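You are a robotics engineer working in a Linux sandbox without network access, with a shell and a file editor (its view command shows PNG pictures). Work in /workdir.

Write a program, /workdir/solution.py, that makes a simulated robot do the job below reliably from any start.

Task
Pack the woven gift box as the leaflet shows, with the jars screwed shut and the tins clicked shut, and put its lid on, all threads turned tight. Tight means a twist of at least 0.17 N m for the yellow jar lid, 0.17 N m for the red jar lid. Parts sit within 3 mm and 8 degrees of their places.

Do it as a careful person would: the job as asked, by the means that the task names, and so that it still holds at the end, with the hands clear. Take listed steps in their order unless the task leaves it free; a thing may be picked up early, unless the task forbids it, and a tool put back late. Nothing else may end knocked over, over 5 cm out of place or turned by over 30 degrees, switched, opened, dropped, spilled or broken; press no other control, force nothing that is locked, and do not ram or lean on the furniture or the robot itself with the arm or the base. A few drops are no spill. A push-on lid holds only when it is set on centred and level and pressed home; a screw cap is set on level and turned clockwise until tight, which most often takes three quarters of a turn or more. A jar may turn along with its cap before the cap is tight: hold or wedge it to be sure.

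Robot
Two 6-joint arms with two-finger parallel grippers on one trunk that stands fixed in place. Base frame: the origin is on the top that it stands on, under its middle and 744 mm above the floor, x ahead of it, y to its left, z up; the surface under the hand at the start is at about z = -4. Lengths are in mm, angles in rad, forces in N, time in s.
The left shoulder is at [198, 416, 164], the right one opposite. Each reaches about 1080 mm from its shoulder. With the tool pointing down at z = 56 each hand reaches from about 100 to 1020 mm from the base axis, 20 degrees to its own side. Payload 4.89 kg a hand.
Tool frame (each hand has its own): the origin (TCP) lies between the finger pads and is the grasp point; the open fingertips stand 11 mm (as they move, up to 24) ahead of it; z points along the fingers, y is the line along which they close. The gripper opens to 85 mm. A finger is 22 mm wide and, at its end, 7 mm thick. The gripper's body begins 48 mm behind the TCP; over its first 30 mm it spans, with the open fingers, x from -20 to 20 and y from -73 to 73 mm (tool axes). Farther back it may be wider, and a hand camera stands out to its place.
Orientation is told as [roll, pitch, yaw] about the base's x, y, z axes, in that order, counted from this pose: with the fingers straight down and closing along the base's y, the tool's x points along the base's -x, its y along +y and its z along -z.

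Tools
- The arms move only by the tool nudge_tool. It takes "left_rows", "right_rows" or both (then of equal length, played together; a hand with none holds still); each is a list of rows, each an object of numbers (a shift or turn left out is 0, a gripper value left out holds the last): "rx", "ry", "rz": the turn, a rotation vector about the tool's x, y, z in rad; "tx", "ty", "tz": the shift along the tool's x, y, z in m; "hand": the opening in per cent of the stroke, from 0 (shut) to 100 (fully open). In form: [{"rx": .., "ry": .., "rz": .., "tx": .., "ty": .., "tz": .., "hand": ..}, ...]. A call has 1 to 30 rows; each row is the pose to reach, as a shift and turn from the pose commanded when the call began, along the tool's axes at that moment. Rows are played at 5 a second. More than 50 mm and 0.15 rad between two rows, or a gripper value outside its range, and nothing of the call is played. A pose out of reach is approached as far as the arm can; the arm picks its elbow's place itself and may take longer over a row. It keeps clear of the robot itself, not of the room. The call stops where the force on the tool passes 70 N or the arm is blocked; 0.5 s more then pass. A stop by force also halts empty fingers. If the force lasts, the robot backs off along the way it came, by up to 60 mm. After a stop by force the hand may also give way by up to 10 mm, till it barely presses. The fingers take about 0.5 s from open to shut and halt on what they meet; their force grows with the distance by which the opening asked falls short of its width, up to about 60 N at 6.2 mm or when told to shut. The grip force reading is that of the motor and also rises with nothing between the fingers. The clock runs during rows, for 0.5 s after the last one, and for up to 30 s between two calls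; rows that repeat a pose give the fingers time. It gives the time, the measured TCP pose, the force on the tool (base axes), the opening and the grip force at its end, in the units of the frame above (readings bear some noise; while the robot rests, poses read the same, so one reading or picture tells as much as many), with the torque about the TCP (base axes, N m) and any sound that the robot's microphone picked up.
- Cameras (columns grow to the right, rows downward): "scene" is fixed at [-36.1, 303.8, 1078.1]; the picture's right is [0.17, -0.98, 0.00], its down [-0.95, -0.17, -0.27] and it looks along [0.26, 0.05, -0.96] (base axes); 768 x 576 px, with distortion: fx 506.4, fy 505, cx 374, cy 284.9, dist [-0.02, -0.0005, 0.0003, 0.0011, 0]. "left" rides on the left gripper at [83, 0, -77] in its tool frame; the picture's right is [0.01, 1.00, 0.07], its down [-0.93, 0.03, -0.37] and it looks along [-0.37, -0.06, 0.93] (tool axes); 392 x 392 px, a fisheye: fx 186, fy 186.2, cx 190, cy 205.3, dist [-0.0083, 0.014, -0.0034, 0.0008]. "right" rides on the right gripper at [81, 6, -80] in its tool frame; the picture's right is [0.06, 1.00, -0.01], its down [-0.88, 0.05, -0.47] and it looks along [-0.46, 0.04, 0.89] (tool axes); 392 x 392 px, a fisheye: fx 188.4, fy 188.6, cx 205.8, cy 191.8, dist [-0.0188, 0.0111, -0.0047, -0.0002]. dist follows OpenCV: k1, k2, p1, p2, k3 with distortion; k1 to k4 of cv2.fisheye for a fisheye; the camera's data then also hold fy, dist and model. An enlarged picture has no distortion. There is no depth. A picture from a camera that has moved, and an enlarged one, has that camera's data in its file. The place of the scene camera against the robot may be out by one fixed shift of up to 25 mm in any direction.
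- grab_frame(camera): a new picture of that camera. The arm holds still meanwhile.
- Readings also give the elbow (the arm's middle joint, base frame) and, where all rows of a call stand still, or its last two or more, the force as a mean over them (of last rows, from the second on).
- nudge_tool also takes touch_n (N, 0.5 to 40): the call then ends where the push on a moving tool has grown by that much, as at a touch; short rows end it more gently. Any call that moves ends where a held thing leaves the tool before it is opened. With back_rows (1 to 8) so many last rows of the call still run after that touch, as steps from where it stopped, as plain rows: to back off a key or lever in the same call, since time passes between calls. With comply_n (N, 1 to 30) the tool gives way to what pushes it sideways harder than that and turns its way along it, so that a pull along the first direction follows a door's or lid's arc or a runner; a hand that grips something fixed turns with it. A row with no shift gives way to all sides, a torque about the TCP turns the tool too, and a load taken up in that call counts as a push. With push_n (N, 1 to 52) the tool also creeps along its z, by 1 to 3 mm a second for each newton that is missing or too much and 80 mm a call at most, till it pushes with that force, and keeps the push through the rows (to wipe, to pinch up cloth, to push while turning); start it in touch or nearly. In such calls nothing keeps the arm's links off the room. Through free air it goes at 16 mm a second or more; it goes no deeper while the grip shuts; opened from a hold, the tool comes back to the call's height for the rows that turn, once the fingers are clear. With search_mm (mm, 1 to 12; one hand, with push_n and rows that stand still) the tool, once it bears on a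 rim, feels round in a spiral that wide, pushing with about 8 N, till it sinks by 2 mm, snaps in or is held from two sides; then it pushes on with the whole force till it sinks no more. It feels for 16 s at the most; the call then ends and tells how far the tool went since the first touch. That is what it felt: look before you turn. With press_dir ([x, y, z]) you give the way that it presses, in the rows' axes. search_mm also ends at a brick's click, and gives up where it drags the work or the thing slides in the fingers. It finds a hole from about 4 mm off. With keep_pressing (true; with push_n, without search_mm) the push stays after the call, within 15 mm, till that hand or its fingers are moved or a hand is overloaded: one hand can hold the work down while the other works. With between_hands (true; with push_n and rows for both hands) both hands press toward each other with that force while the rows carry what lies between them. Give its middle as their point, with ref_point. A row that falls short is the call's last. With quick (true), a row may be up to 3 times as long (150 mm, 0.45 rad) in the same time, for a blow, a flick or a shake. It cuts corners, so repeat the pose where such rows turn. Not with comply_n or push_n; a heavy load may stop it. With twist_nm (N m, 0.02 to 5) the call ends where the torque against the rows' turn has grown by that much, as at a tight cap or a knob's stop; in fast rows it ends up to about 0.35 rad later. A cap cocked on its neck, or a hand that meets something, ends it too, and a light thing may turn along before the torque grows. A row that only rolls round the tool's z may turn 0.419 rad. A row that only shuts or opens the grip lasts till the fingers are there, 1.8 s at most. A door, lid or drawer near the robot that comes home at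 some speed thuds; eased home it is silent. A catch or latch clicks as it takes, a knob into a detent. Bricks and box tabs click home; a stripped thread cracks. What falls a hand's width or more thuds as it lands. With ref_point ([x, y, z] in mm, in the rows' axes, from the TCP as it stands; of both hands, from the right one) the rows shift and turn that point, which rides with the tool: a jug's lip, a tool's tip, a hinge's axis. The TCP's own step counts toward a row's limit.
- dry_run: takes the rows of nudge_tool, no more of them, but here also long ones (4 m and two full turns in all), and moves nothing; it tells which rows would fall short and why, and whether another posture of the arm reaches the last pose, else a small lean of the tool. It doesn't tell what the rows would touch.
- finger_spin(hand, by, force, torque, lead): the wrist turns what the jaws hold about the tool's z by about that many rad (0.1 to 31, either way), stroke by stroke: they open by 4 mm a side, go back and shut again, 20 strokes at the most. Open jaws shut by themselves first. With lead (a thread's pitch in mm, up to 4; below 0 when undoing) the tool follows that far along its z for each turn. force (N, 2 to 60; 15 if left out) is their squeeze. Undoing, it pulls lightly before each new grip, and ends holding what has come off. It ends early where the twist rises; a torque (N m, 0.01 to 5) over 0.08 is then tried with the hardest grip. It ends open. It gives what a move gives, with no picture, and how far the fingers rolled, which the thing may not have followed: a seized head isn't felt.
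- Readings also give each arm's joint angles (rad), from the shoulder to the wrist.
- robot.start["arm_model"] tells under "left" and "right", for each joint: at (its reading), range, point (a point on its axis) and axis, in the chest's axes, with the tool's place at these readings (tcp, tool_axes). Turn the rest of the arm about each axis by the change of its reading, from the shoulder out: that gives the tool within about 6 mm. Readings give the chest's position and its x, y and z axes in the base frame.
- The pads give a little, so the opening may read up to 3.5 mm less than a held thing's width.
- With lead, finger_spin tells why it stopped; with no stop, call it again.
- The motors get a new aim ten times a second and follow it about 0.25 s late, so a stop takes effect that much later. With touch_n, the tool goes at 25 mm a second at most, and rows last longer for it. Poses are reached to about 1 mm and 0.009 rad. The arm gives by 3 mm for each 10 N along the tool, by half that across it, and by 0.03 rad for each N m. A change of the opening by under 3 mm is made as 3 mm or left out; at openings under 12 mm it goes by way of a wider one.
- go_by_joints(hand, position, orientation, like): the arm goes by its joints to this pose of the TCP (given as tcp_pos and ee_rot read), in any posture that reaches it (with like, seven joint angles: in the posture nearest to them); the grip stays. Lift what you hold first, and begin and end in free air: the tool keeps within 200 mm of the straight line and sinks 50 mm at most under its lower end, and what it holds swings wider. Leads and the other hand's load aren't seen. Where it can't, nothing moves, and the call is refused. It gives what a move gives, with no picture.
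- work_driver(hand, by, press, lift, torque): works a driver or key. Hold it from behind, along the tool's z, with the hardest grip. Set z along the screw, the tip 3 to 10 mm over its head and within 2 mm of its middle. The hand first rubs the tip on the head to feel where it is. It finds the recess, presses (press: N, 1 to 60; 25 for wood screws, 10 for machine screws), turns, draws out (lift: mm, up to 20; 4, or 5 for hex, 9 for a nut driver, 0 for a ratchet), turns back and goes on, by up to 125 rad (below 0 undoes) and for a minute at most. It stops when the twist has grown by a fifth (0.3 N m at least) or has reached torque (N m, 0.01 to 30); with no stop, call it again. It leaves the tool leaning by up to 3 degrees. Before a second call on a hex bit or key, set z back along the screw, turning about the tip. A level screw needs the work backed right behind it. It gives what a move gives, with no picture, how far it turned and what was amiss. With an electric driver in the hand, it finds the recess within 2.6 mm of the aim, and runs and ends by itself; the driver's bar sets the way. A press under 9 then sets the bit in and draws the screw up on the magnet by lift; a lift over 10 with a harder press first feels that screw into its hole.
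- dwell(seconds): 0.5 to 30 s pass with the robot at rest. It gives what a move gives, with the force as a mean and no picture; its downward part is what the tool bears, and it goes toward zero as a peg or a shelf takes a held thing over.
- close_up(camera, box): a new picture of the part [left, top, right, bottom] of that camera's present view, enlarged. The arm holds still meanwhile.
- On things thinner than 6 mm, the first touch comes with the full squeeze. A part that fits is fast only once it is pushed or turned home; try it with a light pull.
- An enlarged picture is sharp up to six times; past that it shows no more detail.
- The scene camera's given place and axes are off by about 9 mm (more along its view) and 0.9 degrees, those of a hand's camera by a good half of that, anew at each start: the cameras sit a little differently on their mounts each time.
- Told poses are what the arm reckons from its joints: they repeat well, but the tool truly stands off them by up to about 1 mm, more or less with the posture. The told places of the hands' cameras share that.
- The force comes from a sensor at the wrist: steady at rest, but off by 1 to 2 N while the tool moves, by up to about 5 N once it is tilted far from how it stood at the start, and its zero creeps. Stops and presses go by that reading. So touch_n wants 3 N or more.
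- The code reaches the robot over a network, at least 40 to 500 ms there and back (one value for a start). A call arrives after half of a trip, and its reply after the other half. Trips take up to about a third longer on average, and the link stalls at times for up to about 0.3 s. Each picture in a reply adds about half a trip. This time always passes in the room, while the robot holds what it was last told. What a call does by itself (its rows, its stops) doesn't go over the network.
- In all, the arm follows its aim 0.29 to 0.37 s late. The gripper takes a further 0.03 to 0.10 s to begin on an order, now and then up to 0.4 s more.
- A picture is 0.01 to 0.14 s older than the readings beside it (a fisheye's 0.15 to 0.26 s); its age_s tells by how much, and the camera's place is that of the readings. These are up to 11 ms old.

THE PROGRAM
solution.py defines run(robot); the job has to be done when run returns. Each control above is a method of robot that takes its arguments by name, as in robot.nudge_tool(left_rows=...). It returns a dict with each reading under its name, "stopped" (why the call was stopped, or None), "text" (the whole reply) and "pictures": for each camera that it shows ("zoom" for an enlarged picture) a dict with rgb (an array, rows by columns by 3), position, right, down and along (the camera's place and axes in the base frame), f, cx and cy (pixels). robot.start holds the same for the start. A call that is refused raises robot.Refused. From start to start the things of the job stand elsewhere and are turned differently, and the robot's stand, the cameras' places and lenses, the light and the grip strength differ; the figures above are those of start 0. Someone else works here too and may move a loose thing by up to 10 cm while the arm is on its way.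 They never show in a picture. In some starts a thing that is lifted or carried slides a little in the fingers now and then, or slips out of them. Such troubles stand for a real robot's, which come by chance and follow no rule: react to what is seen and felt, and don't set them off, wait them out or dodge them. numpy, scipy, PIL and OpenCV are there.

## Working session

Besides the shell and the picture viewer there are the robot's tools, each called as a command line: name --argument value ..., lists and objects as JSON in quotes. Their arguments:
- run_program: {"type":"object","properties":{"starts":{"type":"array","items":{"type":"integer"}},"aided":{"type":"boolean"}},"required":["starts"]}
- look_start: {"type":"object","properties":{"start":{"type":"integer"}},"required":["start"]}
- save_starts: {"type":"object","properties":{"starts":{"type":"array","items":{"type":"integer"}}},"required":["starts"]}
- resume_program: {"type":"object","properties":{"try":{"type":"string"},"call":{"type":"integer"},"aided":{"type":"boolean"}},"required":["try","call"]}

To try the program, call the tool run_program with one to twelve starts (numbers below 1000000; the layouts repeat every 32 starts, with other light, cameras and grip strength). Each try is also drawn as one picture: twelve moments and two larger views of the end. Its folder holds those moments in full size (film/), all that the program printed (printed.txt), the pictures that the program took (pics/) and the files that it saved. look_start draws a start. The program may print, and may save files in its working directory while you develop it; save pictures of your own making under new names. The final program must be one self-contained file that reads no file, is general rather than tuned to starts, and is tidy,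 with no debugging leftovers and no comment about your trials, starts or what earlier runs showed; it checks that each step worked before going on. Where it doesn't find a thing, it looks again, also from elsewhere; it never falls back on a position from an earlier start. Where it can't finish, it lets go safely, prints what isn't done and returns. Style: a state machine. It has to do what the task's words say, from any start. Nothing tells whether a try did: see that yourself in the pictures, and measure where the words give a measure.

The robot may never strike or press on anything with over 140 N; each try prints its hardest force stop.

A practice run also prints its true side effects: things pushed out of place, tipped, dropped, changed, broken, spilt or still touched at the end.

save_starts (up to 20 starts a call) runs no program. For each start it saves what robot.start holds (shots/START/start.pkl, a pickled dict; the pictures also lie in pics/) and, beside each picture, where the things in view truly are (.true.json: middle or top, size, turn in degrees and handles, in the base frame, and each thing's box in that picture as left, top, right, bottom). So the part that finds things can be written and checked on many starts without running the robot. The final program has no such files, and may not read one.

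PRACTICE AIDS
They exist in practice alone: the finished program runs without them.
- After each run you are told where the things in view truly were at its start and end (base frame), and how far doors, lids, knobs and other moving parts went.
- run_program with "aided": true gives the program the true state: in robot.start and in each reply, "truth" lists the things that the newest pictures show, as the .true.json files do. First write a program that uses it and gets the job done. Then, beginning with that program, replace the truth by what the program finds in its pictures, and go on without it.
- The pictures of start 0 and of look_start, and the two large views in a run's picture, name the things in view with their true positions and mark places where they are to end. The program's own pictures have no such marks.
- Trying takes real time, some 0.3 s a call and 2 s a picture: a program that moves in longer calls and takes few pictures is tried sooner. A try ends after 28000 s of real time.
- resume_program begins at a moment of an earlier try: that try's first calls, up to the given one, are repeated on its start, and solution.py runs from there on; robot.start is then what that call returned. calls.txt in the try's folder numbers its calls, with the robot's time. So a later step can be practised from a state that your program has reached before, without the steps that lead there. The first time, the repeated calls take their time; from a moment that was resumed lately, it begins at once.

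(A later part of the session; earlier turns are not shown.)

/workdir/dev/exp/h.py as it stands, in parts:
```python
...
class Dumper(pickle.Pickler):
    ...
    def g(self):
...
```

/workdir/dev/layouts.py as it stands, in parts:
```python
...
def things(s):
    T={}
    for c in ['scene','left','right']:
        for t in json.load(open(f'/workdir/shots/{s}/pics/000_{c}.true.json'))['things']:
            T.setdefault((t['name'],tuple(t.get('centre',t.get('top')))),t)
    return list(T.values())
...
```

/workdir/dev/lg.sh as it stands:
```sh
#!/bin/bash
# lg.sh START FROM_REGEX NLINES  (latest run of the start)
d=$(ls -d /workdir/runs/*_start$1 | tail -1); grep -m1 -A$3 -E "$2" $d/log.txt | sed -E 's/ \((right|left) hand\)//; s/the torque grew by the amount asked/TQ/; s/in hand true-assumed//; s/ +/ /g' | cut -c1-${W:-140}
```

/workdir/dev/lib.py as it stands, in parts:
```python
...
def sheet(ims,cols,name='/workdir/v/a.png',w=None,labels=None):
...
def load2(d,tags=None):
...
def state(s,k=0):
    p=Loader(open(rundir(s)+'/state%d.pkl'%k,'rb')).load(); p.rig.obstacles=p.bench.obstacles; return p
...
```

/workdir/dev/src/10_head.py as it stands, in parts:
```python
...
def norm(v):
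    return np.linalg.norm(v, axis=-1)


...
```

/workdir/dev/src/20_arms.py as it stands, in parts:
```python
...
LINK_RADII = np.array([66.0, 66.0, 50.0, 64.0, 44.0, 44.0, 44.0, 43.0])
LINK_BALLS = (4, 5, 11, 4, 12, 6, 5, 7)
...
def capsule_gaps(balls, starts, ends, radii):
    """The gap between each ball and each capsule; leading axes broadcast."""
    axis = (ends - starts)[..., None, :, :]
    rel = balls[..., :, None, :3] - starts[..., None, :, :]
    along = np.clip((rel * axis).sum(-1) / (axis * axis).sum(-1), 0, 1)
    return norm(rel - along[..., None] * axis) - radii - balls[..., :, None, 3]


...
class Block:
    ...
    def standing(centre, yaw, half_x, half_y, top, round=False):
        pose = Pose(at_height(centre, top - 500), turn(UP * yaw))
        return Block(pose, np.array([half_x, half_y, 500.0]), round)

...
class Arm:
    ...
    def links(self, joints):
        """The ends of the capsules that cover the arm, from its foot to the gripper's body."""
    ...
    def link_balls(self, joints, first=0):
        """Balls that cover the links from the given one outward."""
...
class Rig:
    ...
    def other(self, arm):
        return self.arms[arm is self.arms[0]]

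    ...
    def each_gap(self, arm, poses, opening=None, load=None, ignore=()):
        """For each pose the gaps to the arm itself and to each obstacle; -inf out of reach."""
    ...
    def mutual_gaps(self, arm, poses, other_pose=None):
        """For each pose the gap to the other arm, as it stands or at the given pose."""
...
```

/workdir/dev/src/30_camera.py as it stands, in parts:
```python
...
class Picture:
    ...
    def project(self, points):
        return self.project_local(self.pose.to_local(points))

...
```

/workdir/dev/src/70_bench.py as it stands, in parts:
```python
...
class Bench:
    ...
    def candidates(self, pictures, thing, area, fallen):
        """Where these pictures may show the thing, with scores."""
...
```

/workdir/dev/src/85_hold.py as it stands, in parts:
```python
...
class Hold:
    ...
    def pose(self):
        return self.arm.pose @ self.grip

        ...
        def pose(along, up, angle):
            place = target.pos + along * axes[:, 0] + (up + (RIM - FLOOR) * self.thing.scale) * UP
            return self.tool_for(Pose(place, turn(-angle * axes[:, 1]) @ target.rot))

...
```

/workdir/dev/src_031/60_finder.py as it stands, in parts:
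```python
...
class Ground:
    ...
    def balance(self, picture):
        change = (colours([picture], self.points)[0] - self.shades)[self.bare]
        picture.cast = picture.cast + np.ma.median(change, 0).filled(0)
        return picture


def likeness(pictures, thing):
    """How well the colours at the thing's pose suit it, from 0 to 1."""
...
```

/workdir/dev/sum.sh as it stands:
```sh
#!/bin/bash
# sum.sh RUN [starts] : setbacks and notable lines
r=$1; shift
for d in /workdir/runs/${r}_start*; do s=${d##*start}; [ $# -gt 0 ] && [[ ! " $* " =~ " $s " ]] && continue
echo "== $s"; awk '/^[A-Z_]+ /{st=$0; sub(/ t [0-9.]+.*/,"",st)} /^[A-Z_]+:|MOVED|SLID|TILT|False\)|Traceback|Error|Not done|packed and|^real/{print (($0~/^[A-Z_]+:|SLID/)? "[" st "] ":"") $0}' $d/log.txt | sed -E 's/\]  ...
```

run_program --starts '[257,258,259,260,261,262,264,267,270,271,272,274]'

```text
start 257: the program ran to its end; ended at 1156 s after 631 calls; force stops 0; side effects: none; picture: runs/032_start257/film.png
truly, at the start (base frame, mm): woven gift box middle [288.0, 92.0, 20.0], turned -90.0 degrees; woven lid middle [379.0, -220.0, 36.0], turned -88.0 degrees; long divider middle [481.0, 78.0, 21.0], turned 85.0 degrees; short divider middle [417.0, 84.0, 21.0], turned 85.0 degrees; short divider middle [449.0, 81.0, 21.0], turned 85.0 degrees; yellow turmeric jar middle [413.0, 318.0, 30.0], turned 138.0 degrees; red ginger jar middle [321.0, 435.0, 30.0], turned 138.0 degrees; green fingerroot tin middle [234.0, 415.0, 30.0], turned -148.0 degrees; blue galangal tin middle [373.0, -55.0, 30.0], turned -145.0 degrees; white tea carton middle [211.0, 245.0, 31.0], turned -87.0 degrees; purple tea carton middle [123.0, -10.0, 31.0], turned 63.0 degrees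; yellow jar lid middle [160.0, 166.0, 3.0], turned -64.0 degrees; red jar lid middle [466.0, 376.0, 3.0], turned -145.0 degrees; green tin lid middle [412.0, 245.0, 3.0], turned 170.0 degrees; blue tin lid middle [444.0, 449.0, 3.0], turned -25.0 degrees; pan carrier middle [376.0, 704.0, 2.0], turned -62.0 degrees
truly, at the end (base frame, mm): woven gift box middle [288.0, 93.0, 20.0], turned -91.0 degrees; woven lid middle [288.0, 93.0, 68.0], turned -91.0 degrees; long divider middle [287.0, 93.0, 21.0], turned 89.0 degrees; short divider middle [287.0, 66.0, 21.0], turned -1.0 degrees; short divider middle [288.0, 120.0, 21.0], turned 179.0 degrees; yellow turmeric jar middle [262.0, 147.0, 35.0], turned -155.0 degrees; red ginger jar middle [259.0, 40.0, 35.0], turned 37.0 degrees; green fingerroot tin middle [316.0, 147.0, 35.0], turned -120.0 degrees; blue galangal tin middle [314.0, 39.0, 35.0], turned 124.0 degrees; white tea carton middle [262.0, 93.0, 36.0], turned -91.0 degrees; purple tea carton middle [316.0, 93.0, 36.0], turned 179.0 degrees; yellow jar lid middle [262.0, 147.0, 65.0], turned 128.0 degrees; red jar lid middle [259.0, 40.0, 65.0], turned 46.0 degrees; green tin lid middle [316.0, 147.0, 65.0], turned 124.0 degrees; hopper middle [444.0, -519.0, 18.0], turned -120.0 degrees; brass collar middle [457.0, -383.0, 6.0], turned -95.0 degrees
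truly, parts that move: yellow key slides from 0 (shut) to 2 (open) mm: -0 at the start, -0 to -0 on the way, -0 at the end

start 258: the program ran to its end; ended at 1232 s after 610 calls; force stops 0; side effects: none; picture: runs/032_start258/film.png
truly, at the start (base frame, mm): woven gift box middle [327.0, -1.0, 14.0], turned -100.0 degrees; woven lid middle [383.0, -301.0, 30.0], turned 64.0 degrees; long divider middle [484.0, -45.0, 15.0], turned 90.0 degrees; short divider middle [420.0, -45.0, 15.0], turned 90.0 degrees; short divider middle [452.0, -45.0, 15.0], turned 90.0 degrees; red ginger jar middle [205.0, -121.0, 24.0], turned 45.0 degrees; green fingerroot tin middle [149.0, -29.0, 24.0], turned 5.0 degrees; blue galangal tin middle [242.0, -233.0, 24.0], turned 179.0 degrees; purple tea carton middle [234.0, 141.0, 26.0], turned 74.0 degrees; white tea carton middle [203.0, 280.0, 26.0], turned 83.0 degrees; yellow jar lid middle [363.0, 193.0, -2.0], turned -113.0 degrees; red jar lid middle [292.0, 148.0, -2.0], turned -177.0 degrees; green tin lid middle [291.0, 232.0, -2.0], turned 158.0 degrees; blue tin lid middle [403.0, 388.0, -2.0], turned -83.0 degrees; leaflet middle [615.0, -26.0, 114.0], turned -96.0 degrees; slotted holder middle [452.0, -45.0, -1.0], turned -90.0 degrees
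truly, at the end (base frame, mm): woven gift box middle [327.0, -3.0, 14.0], turned -101.0 degrees; woven lid middle [327.0, -3.0, 62.0], turned 80.0 degrees; long divider middle [328.0, -3.0, 15.0], turned 80.0 degrees; short divider middle [332.0, 24.0, 15.0], turned 169.0 degrees; short divider middle [323.0, -29.0, 15.0], turned -10.0 degrees; yellow turmeric jar middle [310.0, 55.0, 29.0], turned 153.0 degrees; red ginger jar middle [290.0, -50.0, 29.0], turned 29.0 degrees; green fingerroot tin middle [364.0, 45.0, 29.0], turned 160.0 degrees; blue galangal tin middle [345.0, -61.0, 29.0], turned 168.0 degrees; purple tea carton middle [301.0, 2.0, 31.0], turned 80.0 degrees; white tea carton middle [354.0, -8.0, 31.0], turned -10.0 degrees; yellow jar lid middle [310.0, 55.0, 59.0], turned 104.0 degrees; red jar lid middle [290.0, -50.0, 59.0], turned 15.0 degrees; green tin lid middle [364.0, 45.0, 59.0], turned 58.0 degrees; blue tin lid middle [345.0, -61.0, 59.0], turned -169.0 degrees; powder box middle [185.0, -596.0, 9.0], turned -85.0 degrees
truly, parts that move: yellow key slides from 0 (shut) to 2 (open) mm: -0 at the start, -0 to -0 on the way, -0 at the end

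start 259: the program ran to its end; ended at 1224 s after 573 calls; force stops 0; side effects: none; picture: runs/032_start259/film.png
truly, at the start (base frame, mm): woven gift box middle [301.0, 50.0, 23.0], turned -80.0 degrees; woven lid middle [362.0, -205.0, 40.0], turned 95.0 degrees; long divider middle [453.0, 98.0, 24.0], turned 99.0 degrees; short divider middle [389.0, 88.0, 24.0], turned 99.0 degrees; short divider middle [421.0, 93.0, 24.0], turned 99.0 degrees; yellow turmeric jar middle [97.0, -105.0, 34.0], turned 165.0 degrees; red ginger jar middle [276.0, 248.0, 34.0], turned 115.0 degrees; green fingerroot tin middle [157.0, -217.0, 34.0], turned 38.0 degrees; blue galangal tin middle [85.0, 216.0, 34.0], turned 46.0 degrees; white tea carton middle [346.0, 271.0, 35.0], turned -87.0 degrees; purple tea carton middle [346.0, 387.0, 35.0], turned -127.0 degrees; yellow jar lid middle [173.0, 23.0, 6.0], turned 23.0 degrees; red jar lid middle [162.0, -112.0, 6.0], turned -31.0 degrees; green tin lid middle [285.0, 372.0, 6.0], turned 160.0 degrees; blue tin lid middle [165.0, 237.0, 6.0], turned 38.0 degrees; leaflet middle [606.0, 106.0, 141.0], turned -84.0 degrees
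truly, at the end (base frame, mm): woven gift box middle [301.0, 52.0, 23.0], turned -81.0 degrees; woven lid middle [300.0, 52.0, 72.0], turned 100.0 degrees; long divider middle [301.0, 52.0, 24.0], turned 99.0 degrees; short divider middle [296.0, 79.0, 24.0], turned 9.0 degrees; short divider middle [305.0, 24.0, 24.0], turned -171.0 degrees; yellow turmeric jar middle [265.0, 101.0, 39.0], turned 167.0 degrees; red ginger jar middle [283.0, -7.0, 39.0], turned 90.0 degrees; green fingerroot tin middle [319.0, 110.0, 39.0], turned 141.0 degrees; blue galangal tin middle [337.0, 2.0, 39.0], turned 10.0 degrees; white tea carton middle [274.0, 48.0, 40.0], turned -81.0 degrees; purple tea carton middle [328.0, 57.0, 40.0], turned -170.0 degrees; yellow jar lid middle [265.0, 101.0, 69.0], turned -12.0 degrees; red jar lid middle [283.0, -7.0, 69.0], turned -11.0 degrees; green tin lid middle [319.0, 110.0, 69.0], turned 139.0 degrees; blue tin lid middle [337.0, 2.0, 69.0], turned -28.0 degrees; hopper middle [512.0, -518.0, 21.0], turned -70.0 degrees
truly, parts that move: yellow key slides from 0 (shut) to 2 (open) mm: -0 at the start, -0 to -0 on the way, -0 at the end

start 260: the program ran to its end; ended at 1154 s after 610 calls; force stops 0; side effects: none; picture: runs/032_start260/film.png
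truly, at the start (base frame, mm): woven gift box middle [280.0, 16.0, 19.0], turned 14.0 degrees; woven lid middle [508.0, -268.0, 36.0], turned 6.0 degrees; long divider middle [499.0, 31.0, 20.0], turned 86.0 degrees; short divider middle [429.0, 36.0, 20.0], turned 86.0 degrees; short divider middle [464.0, 34.0, 20.0], turned 86.0 degrees; yellow turmeric jar middle [162.0, 235.0, 30.0], turned -32.0 degrees; red ginger jar middle [290.0, 417.0, 30.0], turned 77.0 degrees; green fingerroot tin middle [343.0, 161.0, 30.0], turned 99.0 degrees; blue galangal tin middle [339.0, -274.0, 30.0], turned 135.0 degrees; white tea carton middle [429.0, 487.0, 32.0], turned 58.0 degrees; purple tea carton middle [171.0, -187.0, 32.0], turned -83.0 degrees; yellow jar lid middle [443.0, 258.0, 1.0], turned 69.0 degrees; red jar lid middle [295.0, 329.0, 1.0], turned 99.0 degrees; green tin lid middle [409.0, 347.0, 1.0], turned 147.0 degrees; blue tin lid middle [372.0, 271.0, 1.0], turned -58.0 degrees; pan carrier middle [295.0, 747.0, -1.0], turned -80.0 degrees
truly, at the end (base frame, mm): woven gift box middle [280.0, 16.0, 19.0], turned 13.0 degrees; woven lid middle [280.0, 16.0, 71.0], turned 13.0 degrees; long divider middle [280.0, 16.0, 20.0], turned -166.0 degrees; short divider middle [308.0, 23.0, 20.0], turned 104.0 degrees; short divider middle [251.0, 9.0, 20.0], turned 103.0 degrees; yellow turmeric jar middle [330.0, 58.0, 35.0], turned -98.0 degrees; red ginger jar middle [216.0, 31.0, 35.0], turned 50.0 degrees; green fingerroot tin middle [343.0, 1.0, 35.0], turned 113.0 degrees; blue galangal tin middle [230.0, -26.0, 35.0], turned 133.0 degrees; white tea carton middle [273.0, 44.0, 37.0], turned -77.0 degrees; purple tea carton middle [287.0,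 -13.0, 37.0], turned -167.0 degrees; yellow jar lid middle [330.0, 58.0, 68.0], turned 45.0 degrees; red jar lid middle [216.0, 31.0, 68.0], turned 51.0 degrees; green tin lid middle [343.0, 1.0, 68.0], turned 146.0 degrees; blue tin lid middle [230.0, -26.0, 68.0], turned -150.0 degrees; hopper middle [514.0, -434.0, 16.0], turned -132.0 degrees
truly, parts that move: yellow key slides from 0 (shut) to 2 (open) mm: -0 at the start, -0 to -0 on the way, -0 at the end

start 261: the program ran to its end; ended at 1134 s after 602 calls; force stops 0; side effects: none; picture: runs/032_start261/film.png
truly, at the start (base frame, mm): woven gift box middle [322.0, 206.0, 23.0], turned -94.0 degrees; woven lid middle [541.0, -96.0, 40.0], turned 162.0 degrees; long divider middle [514.0, 262.0, 24.0], turned 85.0 degrees; short divider middle [446.0, 270.0, 24.0], turned 84.0 degrees; short divider middle [480.0, 266.0, 24.0], turned 84.0 degrees; yellow turmeric jar middle [351.0, 471.0, 34.0], turned 10.0 degrees; red ginger jar middle [115.0, 40.0, 34.0], turned 161.0 degrees; green fingerroot tin middle [216.0, 429.0, 34.0], turned -153.0 degrees; blue galangal tin middle [543.0, 532.0, 34.0], turned 86.0 degrees; purple tea carton middle [290.0, 549.0, 35.0], turned 166.0 degrees; white tea carton middle [150.0, 227.0, 35.0], turned -167.0 degrees; yellow jar lid middle [298.0, 640.0, 5.0], turned 148.0 degrees; red jar lid middle [391.0, 345.0, 5.0], turned 89.0 degrees; green tin lid middle [588.0, 589.0, 5.0], turned 167.0 degrees; blue tin lid middle [374.0, 571.0, 5.0], turned 1.0 degrees; rhizome middle [200.0, 795.0, 11.0], turned 72.0 degrees
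truly, at the end (base frame, mm): woven gift box middle [322.0, 207.0, 23.0], turned -94.0 degrees; woven lid middle [322.0, 208.0, 74.0], turned 86.0 degrees; long divider middle [322.0, 208.0, 24.0], turned 86.0 degrees; short divider middle [320.0, 179.0, 24.0], turned 176.0 degrees; short divider middle [324.0, 236.0, 24.0], turned 176.0 degrees; yellow turmeric jar middle [298.0, 267.0, 39.0], turned -2.0 degrees; red ginger jar middle [288.0, 152.0, 39.0], turned -151.0 degrees; green fingerroot tin middle [355.0, 262.0, 39.0], turned -82.0 degrees; purple tea carton middle [293.0, 210.0, 40.0], turned 86.0 degrees; white tea carton middle [350.0, 206.0, 40.0], turned -94.0 degrees; red jar lid middle [288.0, 152.0, 70.0], turned -77.0 degrees; blue tin lid middle [347.0, 148.0, 70.0], turned 26.0 degrees; leaflet middle [548.0, -506.0, 133.0], turned -97.0 degrees; hopper middle [416.0, -343.0, 19.0], turned -81.0 degrees; leaflet middle [637.0, 228.0, 133.0], turned -97.0 degrees; slotted holder middle [480.0, 266.0, 7.0], turned -96.0 degrees

start 262: the program ran to its end; ended at 1528 s after 670 calls; force stops 0; side effects: none; picture: runs/032_start262/film.png
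truly, at the start (base frame, mm): woven gift box middle [340.0, 31.0, 25.0], turned -88.0 degrees; woven lid middle [269.0, -240.0, 42.0], turned -59.0 degrees; long divider middle [514.0, 39.0, 26.0], turned 86.0 degrees; short divider middle [445.0, 44.0, 26.0], turned 86.0 degrees; short divider middle [479.0, 42.0, 26.0], turned 86.0 degrees; yellow turmeric jar middle [194.0, -40.0, 36.0], turned 171.0 degrees; red ginger jar middle [501.0, 215.0, 36.0], turned -155.0 degrees; green fingerroot tin middle [177.0, 39.0, 36.0], turned 120.0 degrees; blue galangal tin middle [343.0, 167.0, 36.0], turned 171.0 degrees; purple tea carton middle [224.0, 299.0, 37.0], turned -93.0 degrees; white tea carton middle [525.0, -268.0, 37.0], turned 58.0 degrees; yellow jar lid middle [464.0, 171.0, 7.0], turned 107.0 degrees; red jar lid middle [425.0, 359.0, 7.0], turned 140.0 degrees; green tin lid middle [168.0, 162.0, 7.0], turned 114.0 degrees; blue tin lid middle [355.0, 277.0, 7.0], turned -86.0 degrees; leaflet middle [645.0, 49.0, 135.0], turned -95.0 degrees
truly, at the end (base frame, mm): woven gift box middle [339.0, 32.0, 25.0], turned -88.0 degrees; woven lid middle [269.0, -240.0, 42.0], turned -59.0 degrees; long divider middle [339.0, 32.0, 26.0], turned 92.0 degrees; short divider middle [339.0, 3.0, 26.0], turned 3.0 degrees; short divider middle [338.0, 60.0, 26.0], turned -178.0 degrees; yellow turmeric jar middle [308.0, 89.0, 41.0], turned -156.0 degrees; red ginger jar middle [443.0, 194.0, 21.0], turned 116.0 degrees; green fingerroot tin middle [177.0, 39.0, 36.0], turned 120.0 degrees; blue galangal tin middle [343.0, 167.0, 36.0], turned 171.0 degrees; purple tea carton middle [224.0, 299.0, 37.0], turned -93.0 degrees; white tea carton middle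 [525.0, -268.0, 37.0], turned 58.0 degrees; yellow jar lid middle [468.0, 137.0, 7.0], turned 113.0 degrees; red jar lid middle [425.0, 359.0, 7.0], turned 140.0 degrees; green tin lid middle [168.0, 162.0, 7.0], turned 114.0 degrees; blue tin lid middle [355.0, 277.0, 7.0], turned -86.0 degrees; brass collar middle [398.0, -387.0, 9.0], turned -48.0 degrees
truly, parts that move: yellow key slides from 0 (shut) to 2 (open) mm: -0 at the start, -0 to -0 on the way, -0 at the end

start 264: the program ran to its end; ended at 1422 s after 638 calls; force stops 0; side effects: none; picture: runs/032_start264/film.png
truly, at the start (base frame, mm): woven gift box middle [254.0, 82.0, 17.0], turned -84.0 degrees; woven lid middle [283.0, -164.0, 33.0], turned 96.0 degrees; long divider middle [440.0, 93.0, 13.0], turned 103.0 degrees; short divider middle [363.0, 85.0, 18.0], turned 102.0 degrees; short divider middle [393.0, 99.0, 18.0], turned 101.0 degrees; yellow turmeric jar middle [138.0, 173.0, 27.0], turned -139.0 degrees; red ginger jar middle [112.0, -36.0, 27.0], turned -48.0 degrees; green fingerroot tin middle [242.0, 439.0, 27.0], turned -125.0 degrees; blue galangal tin middle [340.0, 440.0, 27.0], turned 55.0 degrees; purple tea carton middle [354.0, 351.0, 29.0], turned 46.0 degrees; white tea carton middle [105.0, 72.0, 29.0], turned 93.0 degrees; yellow jar lid middle [333.0, 284.0, 1.0], turned -123.0 degrees; red jar lid middle [150.0, 278.0, 1.0], turned -93.0 degrees; green tin lid middle [68.0, 263.0, 1.0], turned -50.0 degrees; blue tin lid middle [266.0, 360.0, 1.0], turned -86.0 degrees; leaflet middle [565.0, 133.0, 132.0], turned -86.0 degrees
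truly, at the end (base frame, mm): woven gift box middle [253.0, 81.0, 17.0], turned -84.0 degrees; woven lid middle [254.0, 82.0, 65.0], turned 95.0 degrees; long divider middle [253.0, 81.0, 18.0], turned 96.0 degrees; short divider middle [256.0, 55.0, 18.0], turned -174.0 degrees; short divider middle [250.0, 107.0, 18.0], turned 6.0 degrees; yellow turmeric jar middle [222.0, 131.0, 32.0], turned 162.0 degrees; red ginger jar middle [232.0, 26.0, 32.0], turned -111.0 degrees; green fingerroot tin middle [273.0, 137.0, 32.0], turned 120.0 degrees; white tea carton middle [279.0, 84.0, 33.0], turned 96.0 degrees; red jar lid middle [232.0, 26.0, 62.0], turned 110.0 degrees; blue tin lid middle [284.0, 31.0, 62.0], turned -111.0 degrees; leaflet middle [622.0, -605.0, 132.0], turned -86.0 degrees; hopper middle [430.0, -466.0, 15.0], turned -52.0 degrees; brass collar middle [421.0, -366.0, 3.0], turned -115.0 degrees; powder box middle [298.0, -493.0, 13.0], turned -67.0 degrees; cone burr middle [334.0, -305.0, 13.0], turned -31.0 degrees
truly, parts that move: yellow key slides from 0 (shut) to 2 (open) mm: -0 at the start, -0 to -0 on the way, -0 at the end

start 267: the program ran to its end; ended at 1294 s after 592 calls; force stops 0; side effects: none; picture: runs/032_start267/film.png
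truly, at the start (base frame, mm): woven gift box middle [337.0, 45.0, 21.0], turned -95.0 degrees; woven lid middle [331.0, -216.0, 38.0], turned 177.0 degrees; long divider middle [511.0, 80.0, 22.0], turned 91.0 degrees; short divider middle [423.0, 89.0, 17.0], turned 95.0 degrees; short divider middle [478.0, 74.0, 22.0], turned 91.0 degrees; yellow turmeric jar middle [327.0, 183.0, 32.0], turned 121.0 degrees; red ginger jar middle [500.0, 260.0, 32.0], turned 1.0 degrees; green fingerroot tin middle [168.0, -60.0, 32.0], turned 20.0 degrees; blue galangal tin middle [147.0, 104.0, 32.0], turned -109.0 degrees; white tea carton middle [314.0, 309.0, 33.0], turned 8.0 degrees; purple tea carton middle [400.0, -105.0, 33.0], turned -12.0 degrees; yellow jar lid middle [234.0, 175.0, 4.0], turned -85.0 degrees; red jar lid middle [396.0, 237.0, 4.0], turned 43.0 degrees; green tin lid middle [554.0, 286.0, 4.0], turned 149.0 degrees; blue tin lid middle [209.0, 459.0, 4.0], turned -73.0 degrees; leaflet middle [638.0, 16.0, 134.0], turned -96.0 degrees
truly, at the end (base frame, mm): woven gift box middle [337.0, 46.0, 21.0], turned -96.0 degrees; woven lid middle [336.0, 46.0, 71.0], turned -96.0 degrees; long divider middle [337.0, 46.0, 22.0], turned 84.0 degrees; short divider middle [334.0, 19.0, 22.0], turned 174.0 degrees; short divider middle [340.0, 74.0, 22.0], turned 174.0 degrees; yellow turmeric jar middle [314.0, 105.0, 37.0], turned 108.0 degrees; red ginger jar middle [303.0, -7.0, 37.0], turned -9.0 degrees; green fingerroot tin middle [370.0, 99.0, 37.0], turned -1.0 degrees; blue galangal tin middle [357.0, -13.0, 37.0], turned -119.0 degrees; white tea carton middle [309.0, 49.0, 38.0], turned -6.0 degrees; purple tea carton middle [364.0,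 43.0, 38.0], turned -6.0 degrees; yellow jar lid middle [314.0, 105.0, 68.0], turned 136.0 degrees; red jar lid middle [303.0, -7.0, 68.0], turned 168.0 degrees; green tin lid middle [370.0, 99.0, 68.0], turned -127.0 degrees; blue tin lid middle [357.0, -13.0, 68.0], turned 58.0 degrees; brass collar middle [461.0, -435.0, 7.0], turned -132.0 degrees

start 270: the program ran to its end; ended at 1109 s after 578 calls; force stops 0; side effects: none; picture: runs/032_start270/film.png
truly, at the start (base frame, mm): woven gift box middle [355.0, 309.0, 17.0], turned -89.0 degrees; woven lid middle [377.0, 66.0, 33.0], turned -57.0 degrees; long divider middle [518.0, 358.0, 18.0], turned 95.0 degrees; short divider middle [451.0, 352.0, 17.0], turned 95.0 degrees; short divider middle [483.0, 380.0, 17.0], turned 95.0 degrees; yellow turmeric jar middle [276.0, 439.0, 27.0], turned 7.0 degrees; red ginger jar middle [242.0, 262.0, 27.0], turned 114.0 degrees; green fingerroot tin middle [180.0, 568.0, 27.0], turned 103.0 degrees; blue galangal tin middle [348.0, 600.0, 27.0], turned 134.0 degrees; white tea carton middle [228.0, 117.0, 29.0], turned 114.0 degrees; purple tea carton middle [414.0, 486.0, 29.0], turned -58.0 degrees; yellow jar lid middle [422.0, 683.0, -1.0], turned 154.0 degrees; red jar lid middle [189.0, 696.0, -1.0], turned -174.0 degrees; green tin lid middle [491.0, 698.0, -1.0], turned 60.0 degrees; blue tin lid middle [451.0, 574.0, -1.0], turned 121.0 degrees; brass collar middle [466.0, -103.0, 1.0], turned -64.0 degrees
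truly, at the end (base frame, mm): woven gift box middle [355.0, 310.0, 16.0], turned -90.0 degrees; woven lid middle [354.0, 311.0, 67.0], turned -90.0 degrees; long divider middle [355.0, 309.0, 17.0], turned 90.0 degrees; short divider middle [354.0, 338.0, 17.0], turned 180.0 degrees; short divider middle [355.0, 282.0, 17.0], turned -180.0 degrees; yellow turmeric jar middle [326.0, 366.0, 32.0], turned 52.0 degrees; red ginger jar middle [326.0, 254.0, 32.0], turned 62.0 degrees; green fingerroot tin middle [382.0, 367.0, 32.0], turned -17.0 degrees; blue galangal tin middle [383.0, 254.0, 32.0], turned -151.0 degrees; purple tea carton middle [383.0, 310.0, 34.0], turned -90.0 degrees; yellow jar lid middle [326.0, 366.0, 64.0], turned 0.0 degrees; red jar lid middle [326.0, 254.0, 64.0], turned -17.0 degrees; green tin lid middle [382.0, 367.0, 64.0], turned 150.0 degrees; blue tin lid middle [383.0, 254.0, 64.0], turned -149.0 degrees; leaflet middle [599.0, -418.0, 129.0], turned -94.0 degrees; leaflet middle [650.0, 331.0, 129.0], turned -93.0 degrees

start 271: the program ran to its end; ended at 1519 s after 646 calls; force stops 0; side effects: none; picture: runs/032_start271/film.png
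truly, at the start (base frame, mm): woven gift box middle [308.0, 78.0, 22.0], turned -87.0 degrees; woven lid middle [371.0, -157.0, 38.0], turned -87.0 degrees; long divider middle [480.0, 78.0, 23.0], turned 98.0 degrees; short divider middle [414.0, 69.0, 23.0], turned 98.0 degrees; short divider middle [447.0, 74.0, 23.0], turned 98.0 degrees; yellow turmeric jar middle [132.0, -34.0, 32.0], turned 81.0 degrees; red ginger jar middle [143.0, 181.0, 32.0], turned -160.0 degrees; green fingerroot tin middle [60.0, -155.0, 32.0], turned -139.0 degrees; blue galangal tin middle [103.0, 226.0, 32.0], turned -72.0 degrees; white tea carton middle [326.0, 391.0, 34.0], turned -132.0 degrees; purple tea carton middle [394.0, 344.0, 34.0], turned -171.0 degrees; yellow jar lid middle [358.0, 276.0, 4.0], turned 73.0 degrees; red jar lid middle [494.0, 423.0, 4.0], turned -41.0 degrees; green tin lid middle [384.0, 441.0, 4.0], turned -83.0 degrees; blue tin lid middle [246.0, 278.0, 4.0], turned 53.0 degrees; leaflet middle [621.0, 110.0, 135.0], turned -88.0 degrees
truly, at the end (base frame, mm): woven gift box middle [310.0, 78.0, 22.0], turned -87.0 degrees; woven lid middle [310.0, 78.0, 72.0], turned -87.0 degrees; long divider middle [310.0, 78.0, 23.0], turned 92.0 degrees; short divider middle [309.0, 106.0, 23.0], turned -178.0 degrees; short divider middle [312.0, 50.0, 23.0], turned -178.0 degrees; yellow turmeric jar middle [281.0, 133.0, 37.0], turned 114.0 degrees; red ginger jar middle [285.0, 21.0, 37.0], turned 132.0 degrees; green fingerroot tin middle [334.0, 136.0, 37.0], turned -50.0 degrees; blue galangal tin middle [341.0, 23.0, 37.0], turned -39.0 degrees; white tea carton middle [283.0, 77.0, 39.0], turned -178.0 degrees; purple tea carton middle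 [338.0, 80.0, 39.0], turned -177.0 degrees; yellow jar lid middle [281.0, 133.0, 68.0], turned -75.0 degrees; green tin lid middle [334.0, 136.0, 68.0], turned -144.0 degrees; blue tin lid middle [341.0, 23.0, 68.0], turned 41.0 degrees; hopper middle [456.0, -479.0, 18.0], turned -131.0 degrees; leaflet middle [647.0, -630.0, 135.0], turned -88.0 degrees

start 272: the program ran to its end; ended at 1134 s after 604 calls; force stops 0; side effects: none; picture: runs/032_start272/film.png
truly, at the start (base frame, mm): woven gift box middle [344.0, 145.0, 15.0], turned -99.0 degrees; woven lid middle [365.0, -77.0, 31.0], turned -104.0 degrees; long divider middle [512.0, 124.0, 16.0], turned 89.0 degrees; short divider middle [448.0, 125.0, 16.0], turned -91.0 degrees; short divider middle [480.0, 125.0, 16.0], turned 89.0 degrees; yellow turmeric jar middle [275.0, 314.0, 26.0], turned -136.0 degrees; red ginger jar middle [251.0, -23.0, 26.0], turned 55.0 degrees; green fingerroot tin middle [188.0, 65.0, 26.0], turned 97.0 degrees; blue galangal tin middle [527.0, 353.0, 26.0], turned -82.0 degrees; white tea carton middle [354.0, 429.0, 27.0], turned 95.0 degrees; purple tea carton middle [494.0, 469.0, 27.0], turned -149.0 degrees; yellow jar lid middle [402.0, 277.0, -1.0], turned -103.0 degrees; red jar lid middle [228.0, 392.0, -1.0], turned -1.0 degrees; green tin lid middle [420.0, 500.0, -1.0], turned -81.0 degrees; blue tin lid middle [242.0, 165.0, -1.0], turned 154.0 degrees; slotted holder middle [480.0, 125.0, 1.0], turned -91.0 degrees
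truly, at the end (base frame, mm): woven gift box middle [343.0, 143.0, 15.0], turned -100.0 degrees; woven lid middle [343.0, 143.0, 63.0], turned -100.0 degrees; long divider middle [342.0, 143.0, 16.0], turned 80.0 degrees; short divider middle [347.0, 170.0, 16.0], turned -10.0 degrees; short divider middle [338.0, 117.0, 16.0], turned 170.0 degrees; yellow turmeric jar middle [325.0, 199.0, 30.0], turned -171.0 degrees; red ginger jar middle [307.0, 95.0, 30.0], turned 96.0 degrees; green fingerroot tin middle [379.0, 192.0, 30.0], turned 27.0 degrees; blue galangal tin middle [360.0, 85.0, 30.0], turned -137.0 degrees; white tea carton middle [317.0, 148.0, 32.0], turned 80.0 degrees; purple tea carton middle [369.0, 138.0, 32.0], turned 170.0 degrees; yellow jar lid middle [325.0, 199.0, 60.0], turned -30.0 degrees; red jar lid middle [307.0, 95.0, 60.0], turned 116.0 degrees; blue tin lid middle [360.0, 85.0, 60.0], turned 160.0 degrees; leaflet middle [587.0, -613.0, 115.0], turned -95.0 degrees; hopper middle [441.0, -462.0, 13.0], turned -101.0 degrees

start 274: the program ran to its end; ended at 1347 s after 655 calls; force stops 0; side effects: none; picture: runs/032_start274/film.png
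truly, at the start (base frame, mm): woven gift box middle [288.0, 37.0, 17.0], turned 98.0 degrees; woven lid middle [378.0, -291.0, 35.0], turned -97.0 degrees; long divider middle [480.0, -18.0, 18.0], turned 89.0 degrees; short divider middle [410.0, -17.0, 18.0], turned 89.0 degrees; short divider middle [445.0, -17.0, 18.0], turned 89.0 degrees; yellow turmeric jar middle [339.0, -127.0, 29.0], turned -105.0 degrees; red ginger jar middle [330.0, 385.0, 29.0], turned 126.0 degrees; green fingerroot tin middle [142.0, 139.0, 29.0], turned -129.0 degrees; blue galangal tin middle [220.0, -111.0, 29.0], turned 144.0 degrees; white tea carton middle [177.0, -212.0, 30.0], turned 47.0 degrees; purple tea carton middle [378.0, 307.0, 30.0], turned -25.0 degrees; yellow jar lid middle [481.0, 144.0, -1.0], turned 173.0 degrees; red jar lid middle [449.0, 264.0, -1.0], turned 116.0 degrees; green tin lid middle [398.0, 425.0, -1.0], turned 65.0 degrees; leaflet middle [626.0, 9.0, 125.0], turned -94.0 degrees; slotted holder middle [445.0, -17.0, 1.0], turned -91.0 degrees
truly, at the end (base frame, mm): woven gift box middle [289.0, 36.0, 17.0], turned 98.0 degrees; woven lid middle [290.0, 36.0, 70.0], turned -82.0 degrees; long divider middle [289.0, 36.0, 18.0], turned 98.0 degrees; short divider middle [293.0, 7.0, 18.0], turned 8.0 degrees; short divider middle [285.0, 65.0, 18.0], turned 8.0 degrees; yellow turmeric jar middle [253.0, 92.0, 34.0], turned -114.0 degrees; red ginger jar middle [268.0, -26.0, 34.0], turned 111.0 degrees; green fingerroot tin middle [311.0, 99.0, 34.0], turned -107.0 degrees; blue galangal tin middle [327.0, -18.0, 34.0], turned 91.0 degrees; white tea carton middle [261.0, 31.0, 35.0], turned 8.0 degrees; purple tea carton middle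 [318.0, 40.0, 35.0], turned 8.0 degrees; yellow jar lid middle [253.0, 92.0, 67.0], turned 115.0 degrees; red jar lid middle [268.0, -26.0, 67.0], turned -8.0 degrees; blue tin lid middle [327.0, -18.0, 66.0], turned 1.0 degrees; hopper middle [462.0, -506.0, 11.0], turned -108.0 degrees; brass collar middle [383.0, -440.0, 1.0], turned -83.0 degrees
truly, parts that move: yellow key slides from 0 (shut) to 2 (open) mm: -0 at the start, -0 to -0 on the way, -0 at the end
```

```bash
cd /workdir; W=150 dev/sum.sh 032 | grep -v -E '^real|packed and' | head -90
```

```text
== 257
[SLOT_IN long divider right # 93]    felt dz -3.0 SLID
[CARRY second short divider right # 150] it slipped out of the fingers
   => [('yellow jar', [0.32, 0.47, 0.0], True), ('red jar', [1.7, -0.09, 0.0], False), ('green tin', [0.25, 0.21, 0.0], True), ('blue tin', [0.71, -0.
== 258
[FASTEN yellow lid left # 302] the left arm fell short of [311.0  55.0 110.0] (the rows fell short)
   => [('blue tin', [1.81, -0.37, 0.0], False)]
   => [('yellow jar', [1.72, -0.88, 0.0], False), ('red jar', [1.1, -0.79, 0.0], True), ('green tin', [0.78, -0.89, 0.0], True), ('blue tin', [1.32, -
== 259
   => [('blue tin', [1.75, 0.14, 0.0], False)]
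[CARRY woven lid right # 544] it slipped out of the fingers
== 260
   => [('yellow jar', [1.76, 0.61, 0.0], False)]
   => [('red jar', [2.43, 0.22, 0.0], False)]
== 261
[GRASP green tin left # 267] the green tin is not where it was last seen
== 262
[CARRY red jar right # 205] it slipped out of the fingers
[GRASP red jar right # 208] the red jar is not where it was last seen
[SEARCH red jar right # 211] the red jar is not where it was last seen
   ...x12
Not done: red jar, green tin, blue tin, yellow lid, red lid, green lid, blue lid, purple carton, white carton, woven lid.
== 264
[GRASP green tin left # 226] the left arm fell short of [322.0 400.0 137.0] (the rows fell short)
[GRASP green tin left # 228] the right arm fell short of [ 460.0 -286.0  330.0] (the rows fell short)
[GRASP green tin right # 230] the left arm fell short of [416.0 425.0 430.0] (the rows fell short)
[GRASP green tin left # 232] the right arm fell short of [ 460.0 -286.0  330.0] (the rows fell short)
== 267
[CARRY first short divider right # 118] it slipped out of the fingers
[PUT_ASIDE blue lid left # 432] it slipped out of the fingers
[GRASP blue lid right # 437] the blue lid is not where it was last seen
== 270
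[GRASP green tin left # 233] the left arm fell short of [180.0 568.0  92.0] (None)
== 271
[CARRY yellow jar right # 185] it slipped out of the fingers
[GRASP green tin right # 239] the green tin is not where it was last seen
[CARRY yellow lid right # 316]    grip w 40.0/40.2 F 55 first [-0.2  0.0 -0.4] sup 0.98 SLID [ 0.0  0.0 -2.8]
   => [('red jar', [1.9, 0.82, 0.0], False)]
   => [('blue tin', [2.54, -0.08, 0.0], False)]
== 272
   => [('red jar', [3.44, 0.17, 0.0], False)]
== 274
   => [('red jar', [2.49, -0.2, 0.0], False)]
   => [('green tin', [2.04, -0.72, 0.0], False)]
   => [('blue tin', [2.3, -0.63, 0.0], False)]
[GRASP white carton right # 571] the white carton is not where it was last seen
```

```bash
cd /workdir && W=150 dev/lg.sh 262 '^GRASP red jar' 62
```

```text
GRASP red jar right # 197 t 371.6 yaw -1.6 lean 0.0 [10.5, 18.0] False
 m20 red jar [500.5 216.0 -0.7] d [-0.6 0.5 3.9] sup 0.98 0.98 
 m21 red jar [500.5 216.1 -0.9] d [ 0.0 0.1 -0.3] sup 0.97 0.94 
 grip w 34.6/35.1 F 22 
CARRY red jar right # 205 t 388.7
 # 206 row 9: the held thing left the tool [500.7 215.5 177.0] yaw -1.57 lean [2 0] F [0 0 1] T -0.03 w 30.8
CARRY: it slipped out of the fingers
GRASP red jar right # 208 t 394.7 yaw -1.6 lean 0.0 [10.5, 18.0] False
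 m22 red jar [496.7 217.5 -0.7] d [-4.3 1.6 0.0] sup 0.18 0.22 
GRASP: the red jar is not where it was last seen
SEARCH red jar right # 211 t 399.0
 find red jar []
SEARCH: the red jar is not where it was last seen
SEARCH red jar right # 221 t 411.9
 find red jar []
SEARCH: the red jar is not where it was last seen
SEARCH red jar right # 231 t 426.3
 find red jar []
SEARCH: the red jar is not where it was last seen
SEARCH red jar right # 269 t 524.6
 find red jar []
SEARCH: the red jar is not where it was last seen
SEARCH red jar right # 310 t 624.8
 find red jar []
SEARCH: the red jar is not where it was last seen
SEARCH red jar right # 350 t 724.2
 find red jar []
SEARCH: the red jar is not where it was last seen
SEARCH red jar right # 388 t 819.3
 find red jar []
SEARCH: the red jar is not where it was last seen
SEARCH red jar right # 428 t 921.9
 find red jar []
SEARCH: the red jar is not where it was last seen
SEARCH red jar right # 469 t 1022.3
 find red jar []
SEARCH: the red jar is not where it was last seen
SEARCH red jar right # 509 t 1122.0
 find red jar []
SEARCH: the red jar is not where it was last seen
SEARCH red jar right # 547 t 1217.1
 find red jar []
SEARCH: the red jar is not where it was last seen
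SEARCH red jar right # 587 t 1319.9
 find red jar []
SEARCH: the red jar is not where it was last seen
SEARCH red jar right # 628 t 1420.5
 find red jar []
SEARCH: the red jar is not where it was last seen
FINISH red jar right # 668 t 1519.8
Not done: red jar, green tin, blue tin, yellow lid, red lid, green lid, blue lid, purple carton, white carton, woven lid.
real 1431 cpu 85 clock 1528.3
```

```bash
cd /workdir && cat > dev/f1.py <<'E'
import sys; sys.path.insert(0,'/workdir/dev')
from lib import *
P,T,c=load2(262,('search',))
ims=[]
for p in P[:10]:
    uv=p.project(np.array([[443,194,21.]]))[0]
    ims.append(cv2.resize(cv2.getRectSubPix(p.rgb,(100,100),tuple(map(float,uv))),None,fx=2.8,fy=2.8,interpolation=cv2.INTER_CUBIC))
sheet(ims,5)
E
python3 dev/f1.py
```

```text
(no output)
```

View /workdir/v/a.png

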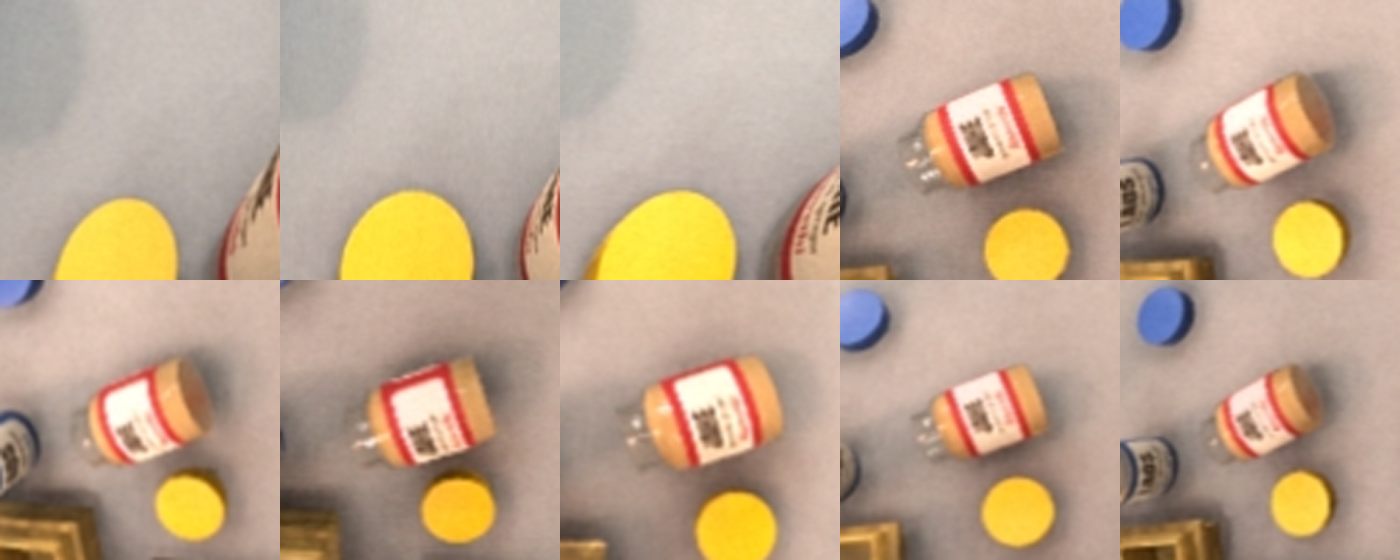

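```bash
cd /workdir && cat > dev/f2.py <<'E'
import sys; sys.path.insert(0,'/workdir/dev')
from lib import *
P,T,c=load2(262,('search','survey')); p=state(262,1); b=p.bench
S=[q for q in P if q.tag=='search'][3:8]
for q in S: b.ground.balance(q)
t=b.things['red jar']; area=t.pose.pos[:2]+[[-230],[230]]
for o in b.standing(): print(o.name,round(norm(o.pose.pos-t.pose.pos)),'%.2f'%likeness(S,o),end=' | ')
print(); print('as is',[(round(s,2),g.pose.pos) for s,g in b.candidates(S,t,area,True)])
b.things['yellow lid'].pose=None
print('without lid',[(round(s,2),g.pose.pos) for s,g in b.candidates(S,t,area,True)])
E
python3 dev/f2.py; W=170 dev/lg.sh 264 '^GRASP green tin' 14 | grep -v '^ m'; W=170 dev/lg.sh 270 '^GRASP green tin' 8;  W=170 dev/lg.sh 258 '^FASTEN yellow lid' 5; sed -n '226,235p' runs/032_start264/calls.txt | cut -c1-260
```

```text
woven lid 511 0.36 | box 246 0.83 | leaflet 268 0.45 | yellow jar 232 0.94 | red jar 0 0.00 | green tin 369 0.53 | blue tin 166 0.80 | yellow lid 59 0.08 | red lid 162 0.99 | green lid 338 1.00 | blue lid 159 1.00 | purple carton 290 0.99 | white carton 483 0.00 | divider holder 175 0.98 | long divider 244 0.84 | first short divider 226 0.82 | second short divider 268 0.84 | 
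as is []
without lid [(np.float64(0.71), array([476.46, 209.48,  21.23]))]
GRASP green tin left # 226 t 487.1 yaw 0.0 lean 0.5 [48, 18] True
GRASP: the left arm fell short of [322.0 400.0 137.0] (the rows fell short)
GRASP green tin left # 228 t 494.0 yaw -3.1 lean 0.3 [48, 18] True
GRASP: the right arm fell short of [ 460.0 -286.0 330.0] (the rows fell short)
GRASP green tin right # 230 t 498.0 yaw 2.9 lean 0.5 [48, 18] True
GRASP: the left arm fell short of [416.0 425.0 430.0] (the rows fell short)
GRASP green tin left # 232 t 502.7 yaw 0.5 lean 0.5 [48, 18] True
GRASP: the right arm fell short of [ 460.0 -286.0 330.0] (the rows fell short)
GRASP green tin right # 234 t 507.2 yaw 2.4 lean 0.3 [48, 18] True
 grip w 38.8/39.0 F 23 
PUT_ASIDE green tin right # 245 t 541.6
 # 248 touch_n=4 row 14: touch [274.7 218.1 46.0] yaw 1.83 lean [-63 237] F [1 1 0] T 0.04 w 38.8
GRASP green tin right # 250 t 556.5 yaw 1.6 lean 0.0 [10.5, 18.0] False
GRASP green tin left # 233 t 432.3 yaw -0.8 lean 0.0 [10.5, 18.0] False
 m26 green tin [180.2 568.5 -7.6] d [ 1.1 -0.6 1.1] sup 0.72 0.72 
 m27 green tin [180.0 568.3 -8.2] d [-0.1 -0.2 -0.6] sup 0.72 0.71 
GRASP: the left arm fell short of [180.0 568.0 92.0] (None)
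GRASP green tin left # 240 t 444.5 yaw 1.0 lean 0.5 [48, 18] True
 m28 green tin [179.4 568.4 -8.3] d [-0.7 0.1 -0.7] sup 0.79 0.75 
 grip w 41.2/41.5 F 20 
PUT_ASIDE green tin left # 249 t 463.5
 # 252 touch_n=4 row 14: touch [494.2 252.3 46.0] yaw 1.05 lean [-238 -413] F [-2 2 0] T 0.13 w 41.2
FASTEN yellow lid left # 302 t 636.8
 m40 yellow jar [310.9 55.6 -4.7] d [ 0.3 0.1 -0.2] sup 0.95 0.92 
 # 309 touch_n=4 row 12: touch [311.4 55.1 90.8] yaw 2.34 lean [ 0 -3] F [ 1 -2 0] T 0.03 w 27.2
 # 310 push_n=18 [311.3 54.9 90.3] yaw 2.34 lean [1 1] F [ 0 0 18] T 0.03 w 27.2
 # 311 push_n=36 [311.5 55.3 90.2] yaw 2.34 lean [ 0 -7] F [-1 -1 35] T 0.02 w 26.2
 # 312 push_n=52 [311.6 55.1 89.9] yaw 2.34 lean [ 1 -4] F [-1 0 52] T 0.01 w 26.2
226 488.0 s close_up
227 491.3 s nudge_tool
228 494.0 s nudge_tool
229 496.8 s nudge_tool
230 498.0 s nudge_tool
231 501.1 s nudge_tool
232 502.7 s nudge_tool
233 505.9 s nudge_tool
234 507.2 s nudge_tool
235 510.6 s nudge_tool
```

```bash
cd /workdir && cat > dev/f3.py <<'E'
import sys; sys.path.insert(0,'/workdir/dev')
from lib import *
np.set_printoptions(precision=1)
for s in map(int,sys.argv[1:]):
  for k in range(8):
    try: p=state(s,k)
    except FileNotFoundError: break
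    r=p.rig; print(s,k,p.thing.name,'active',p.arm.side)
    for a in r.arms:
        A=a.link_balls(a.joints); o=r.other(a); g=capsule_gaps(A,*o.links(o.joints),LINK_RADII); i,j=np.unravel_index(g.argmin(),g.shape)
        print('  ',a.side,a.pose.pos,'j',a.joints,'own',r.each_gap(a,[a.pose])[0,:3],'mutual %.0f'%r.mutual_gaps(a,[a.pose])[0],'links',np.repeat(np.arange(8),LINK_BALLS)[i],j,'%.0f'%g.min(),len(a.barred))
E
python3 dev/f3.py 264 270 258; W=170 dev/lg.sh 258 '^FASTEN yellow lid' 12 | tail -7
```

```text
264 0 green tin active left
   left [285.7 686.5 260.2] j [-1.3 -0.4  2.1  1.7  1.6 -0.2] own [200.2 211.  103.6] mutual 33 links 2 7 41 1
   right [185.3 131.3 171.6] j [ 1.1  0.2  1.8  2.   1.6 -0.6] own [138.2 263.6  91.5] mutual 32 links 7 2 41 0
264 1 green tin active left
   left [285.4 687.1 260.2] j [-1.3 -0.4  2.1  1.7  1.6 -0.2] own [201.4 211.5 103.7] mutual 34 links 2 7 42 1
   right [185.5 131.3 172.6] j [ 1.1  0.2  1.8  2.   1.6 -0.6] own [138.7 263.6  91.6] mutual 34 links 7 2 42 1
264 2 green tin active right
   left [285.4 687.1 260.2] j [-1.3 -0.4  2.1  1.7  1.6 -0.2] own [201.4 211.5 103.7] mutual 34 links 2 7 42 2
   right [185.5 131.3 172.6] j [ 1.1  0.2  1.8  2.   1.6 -0.6] own [132.8 263.6  91.6] mutual 34 links 7 2 42 1
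270 0 green tin active left
   left [180.5 568.7  99.2] j [-1.7 -1.   2.7  1.7  1.6 -2.4] own [ 98.4  11.6 128.4] mutual 244 links 3 2 252 1
   right [ 460.1 -285.9  330.1] j [-0.  -0.2  1.8  1.6  1.6 -0. ] own [192.3 261.6 114.3] mutual 244 links 2 3 252 0
258 0 yellow lid active left
   left [311.3  54.8 123.6] j [0.7 0.  2.2 2.2 1.6 1.5] own [184.3 202.1 110.3] mutual 354 links 7 3 371 1
   right [  58.3 -842.3  330.2] j [-1.9 -0.2  1.8  1.6  1.6 -0. ] own [305.7 260.9 113.9] mutual 354 links 3 7 371 0
 # 313 push_n=52 [311.7 55.1 89.9] yaw 2.34 lean [ 1 -4] F [ 0 0 52] T 0.02 w 26.2
 # 314 push_n=52 twist_nm=0.26 row 27: TQ [311.4 54.8 90.3] yaw 0.89 lean [0 0] F [ 0 -1 52] T -0.01 w 25.0
FASTEN: the left arm fell short of [311.0 55.0 110.0] (the rows fell short)
CHECK yellow lid left # 315 t 676.8
 m41 box [327.0 -1.8 -9.4] d [ 1.0 -0.2 -0.5] sup 0.85 0.83 
 m42 yellow jar [311.9 55.4 -5.7] d [-0.2 -0.0 -0.4] sup 0.91 0.86 
 => [('yellow jar', [1.66, -0.11, 0.0], True)]
```

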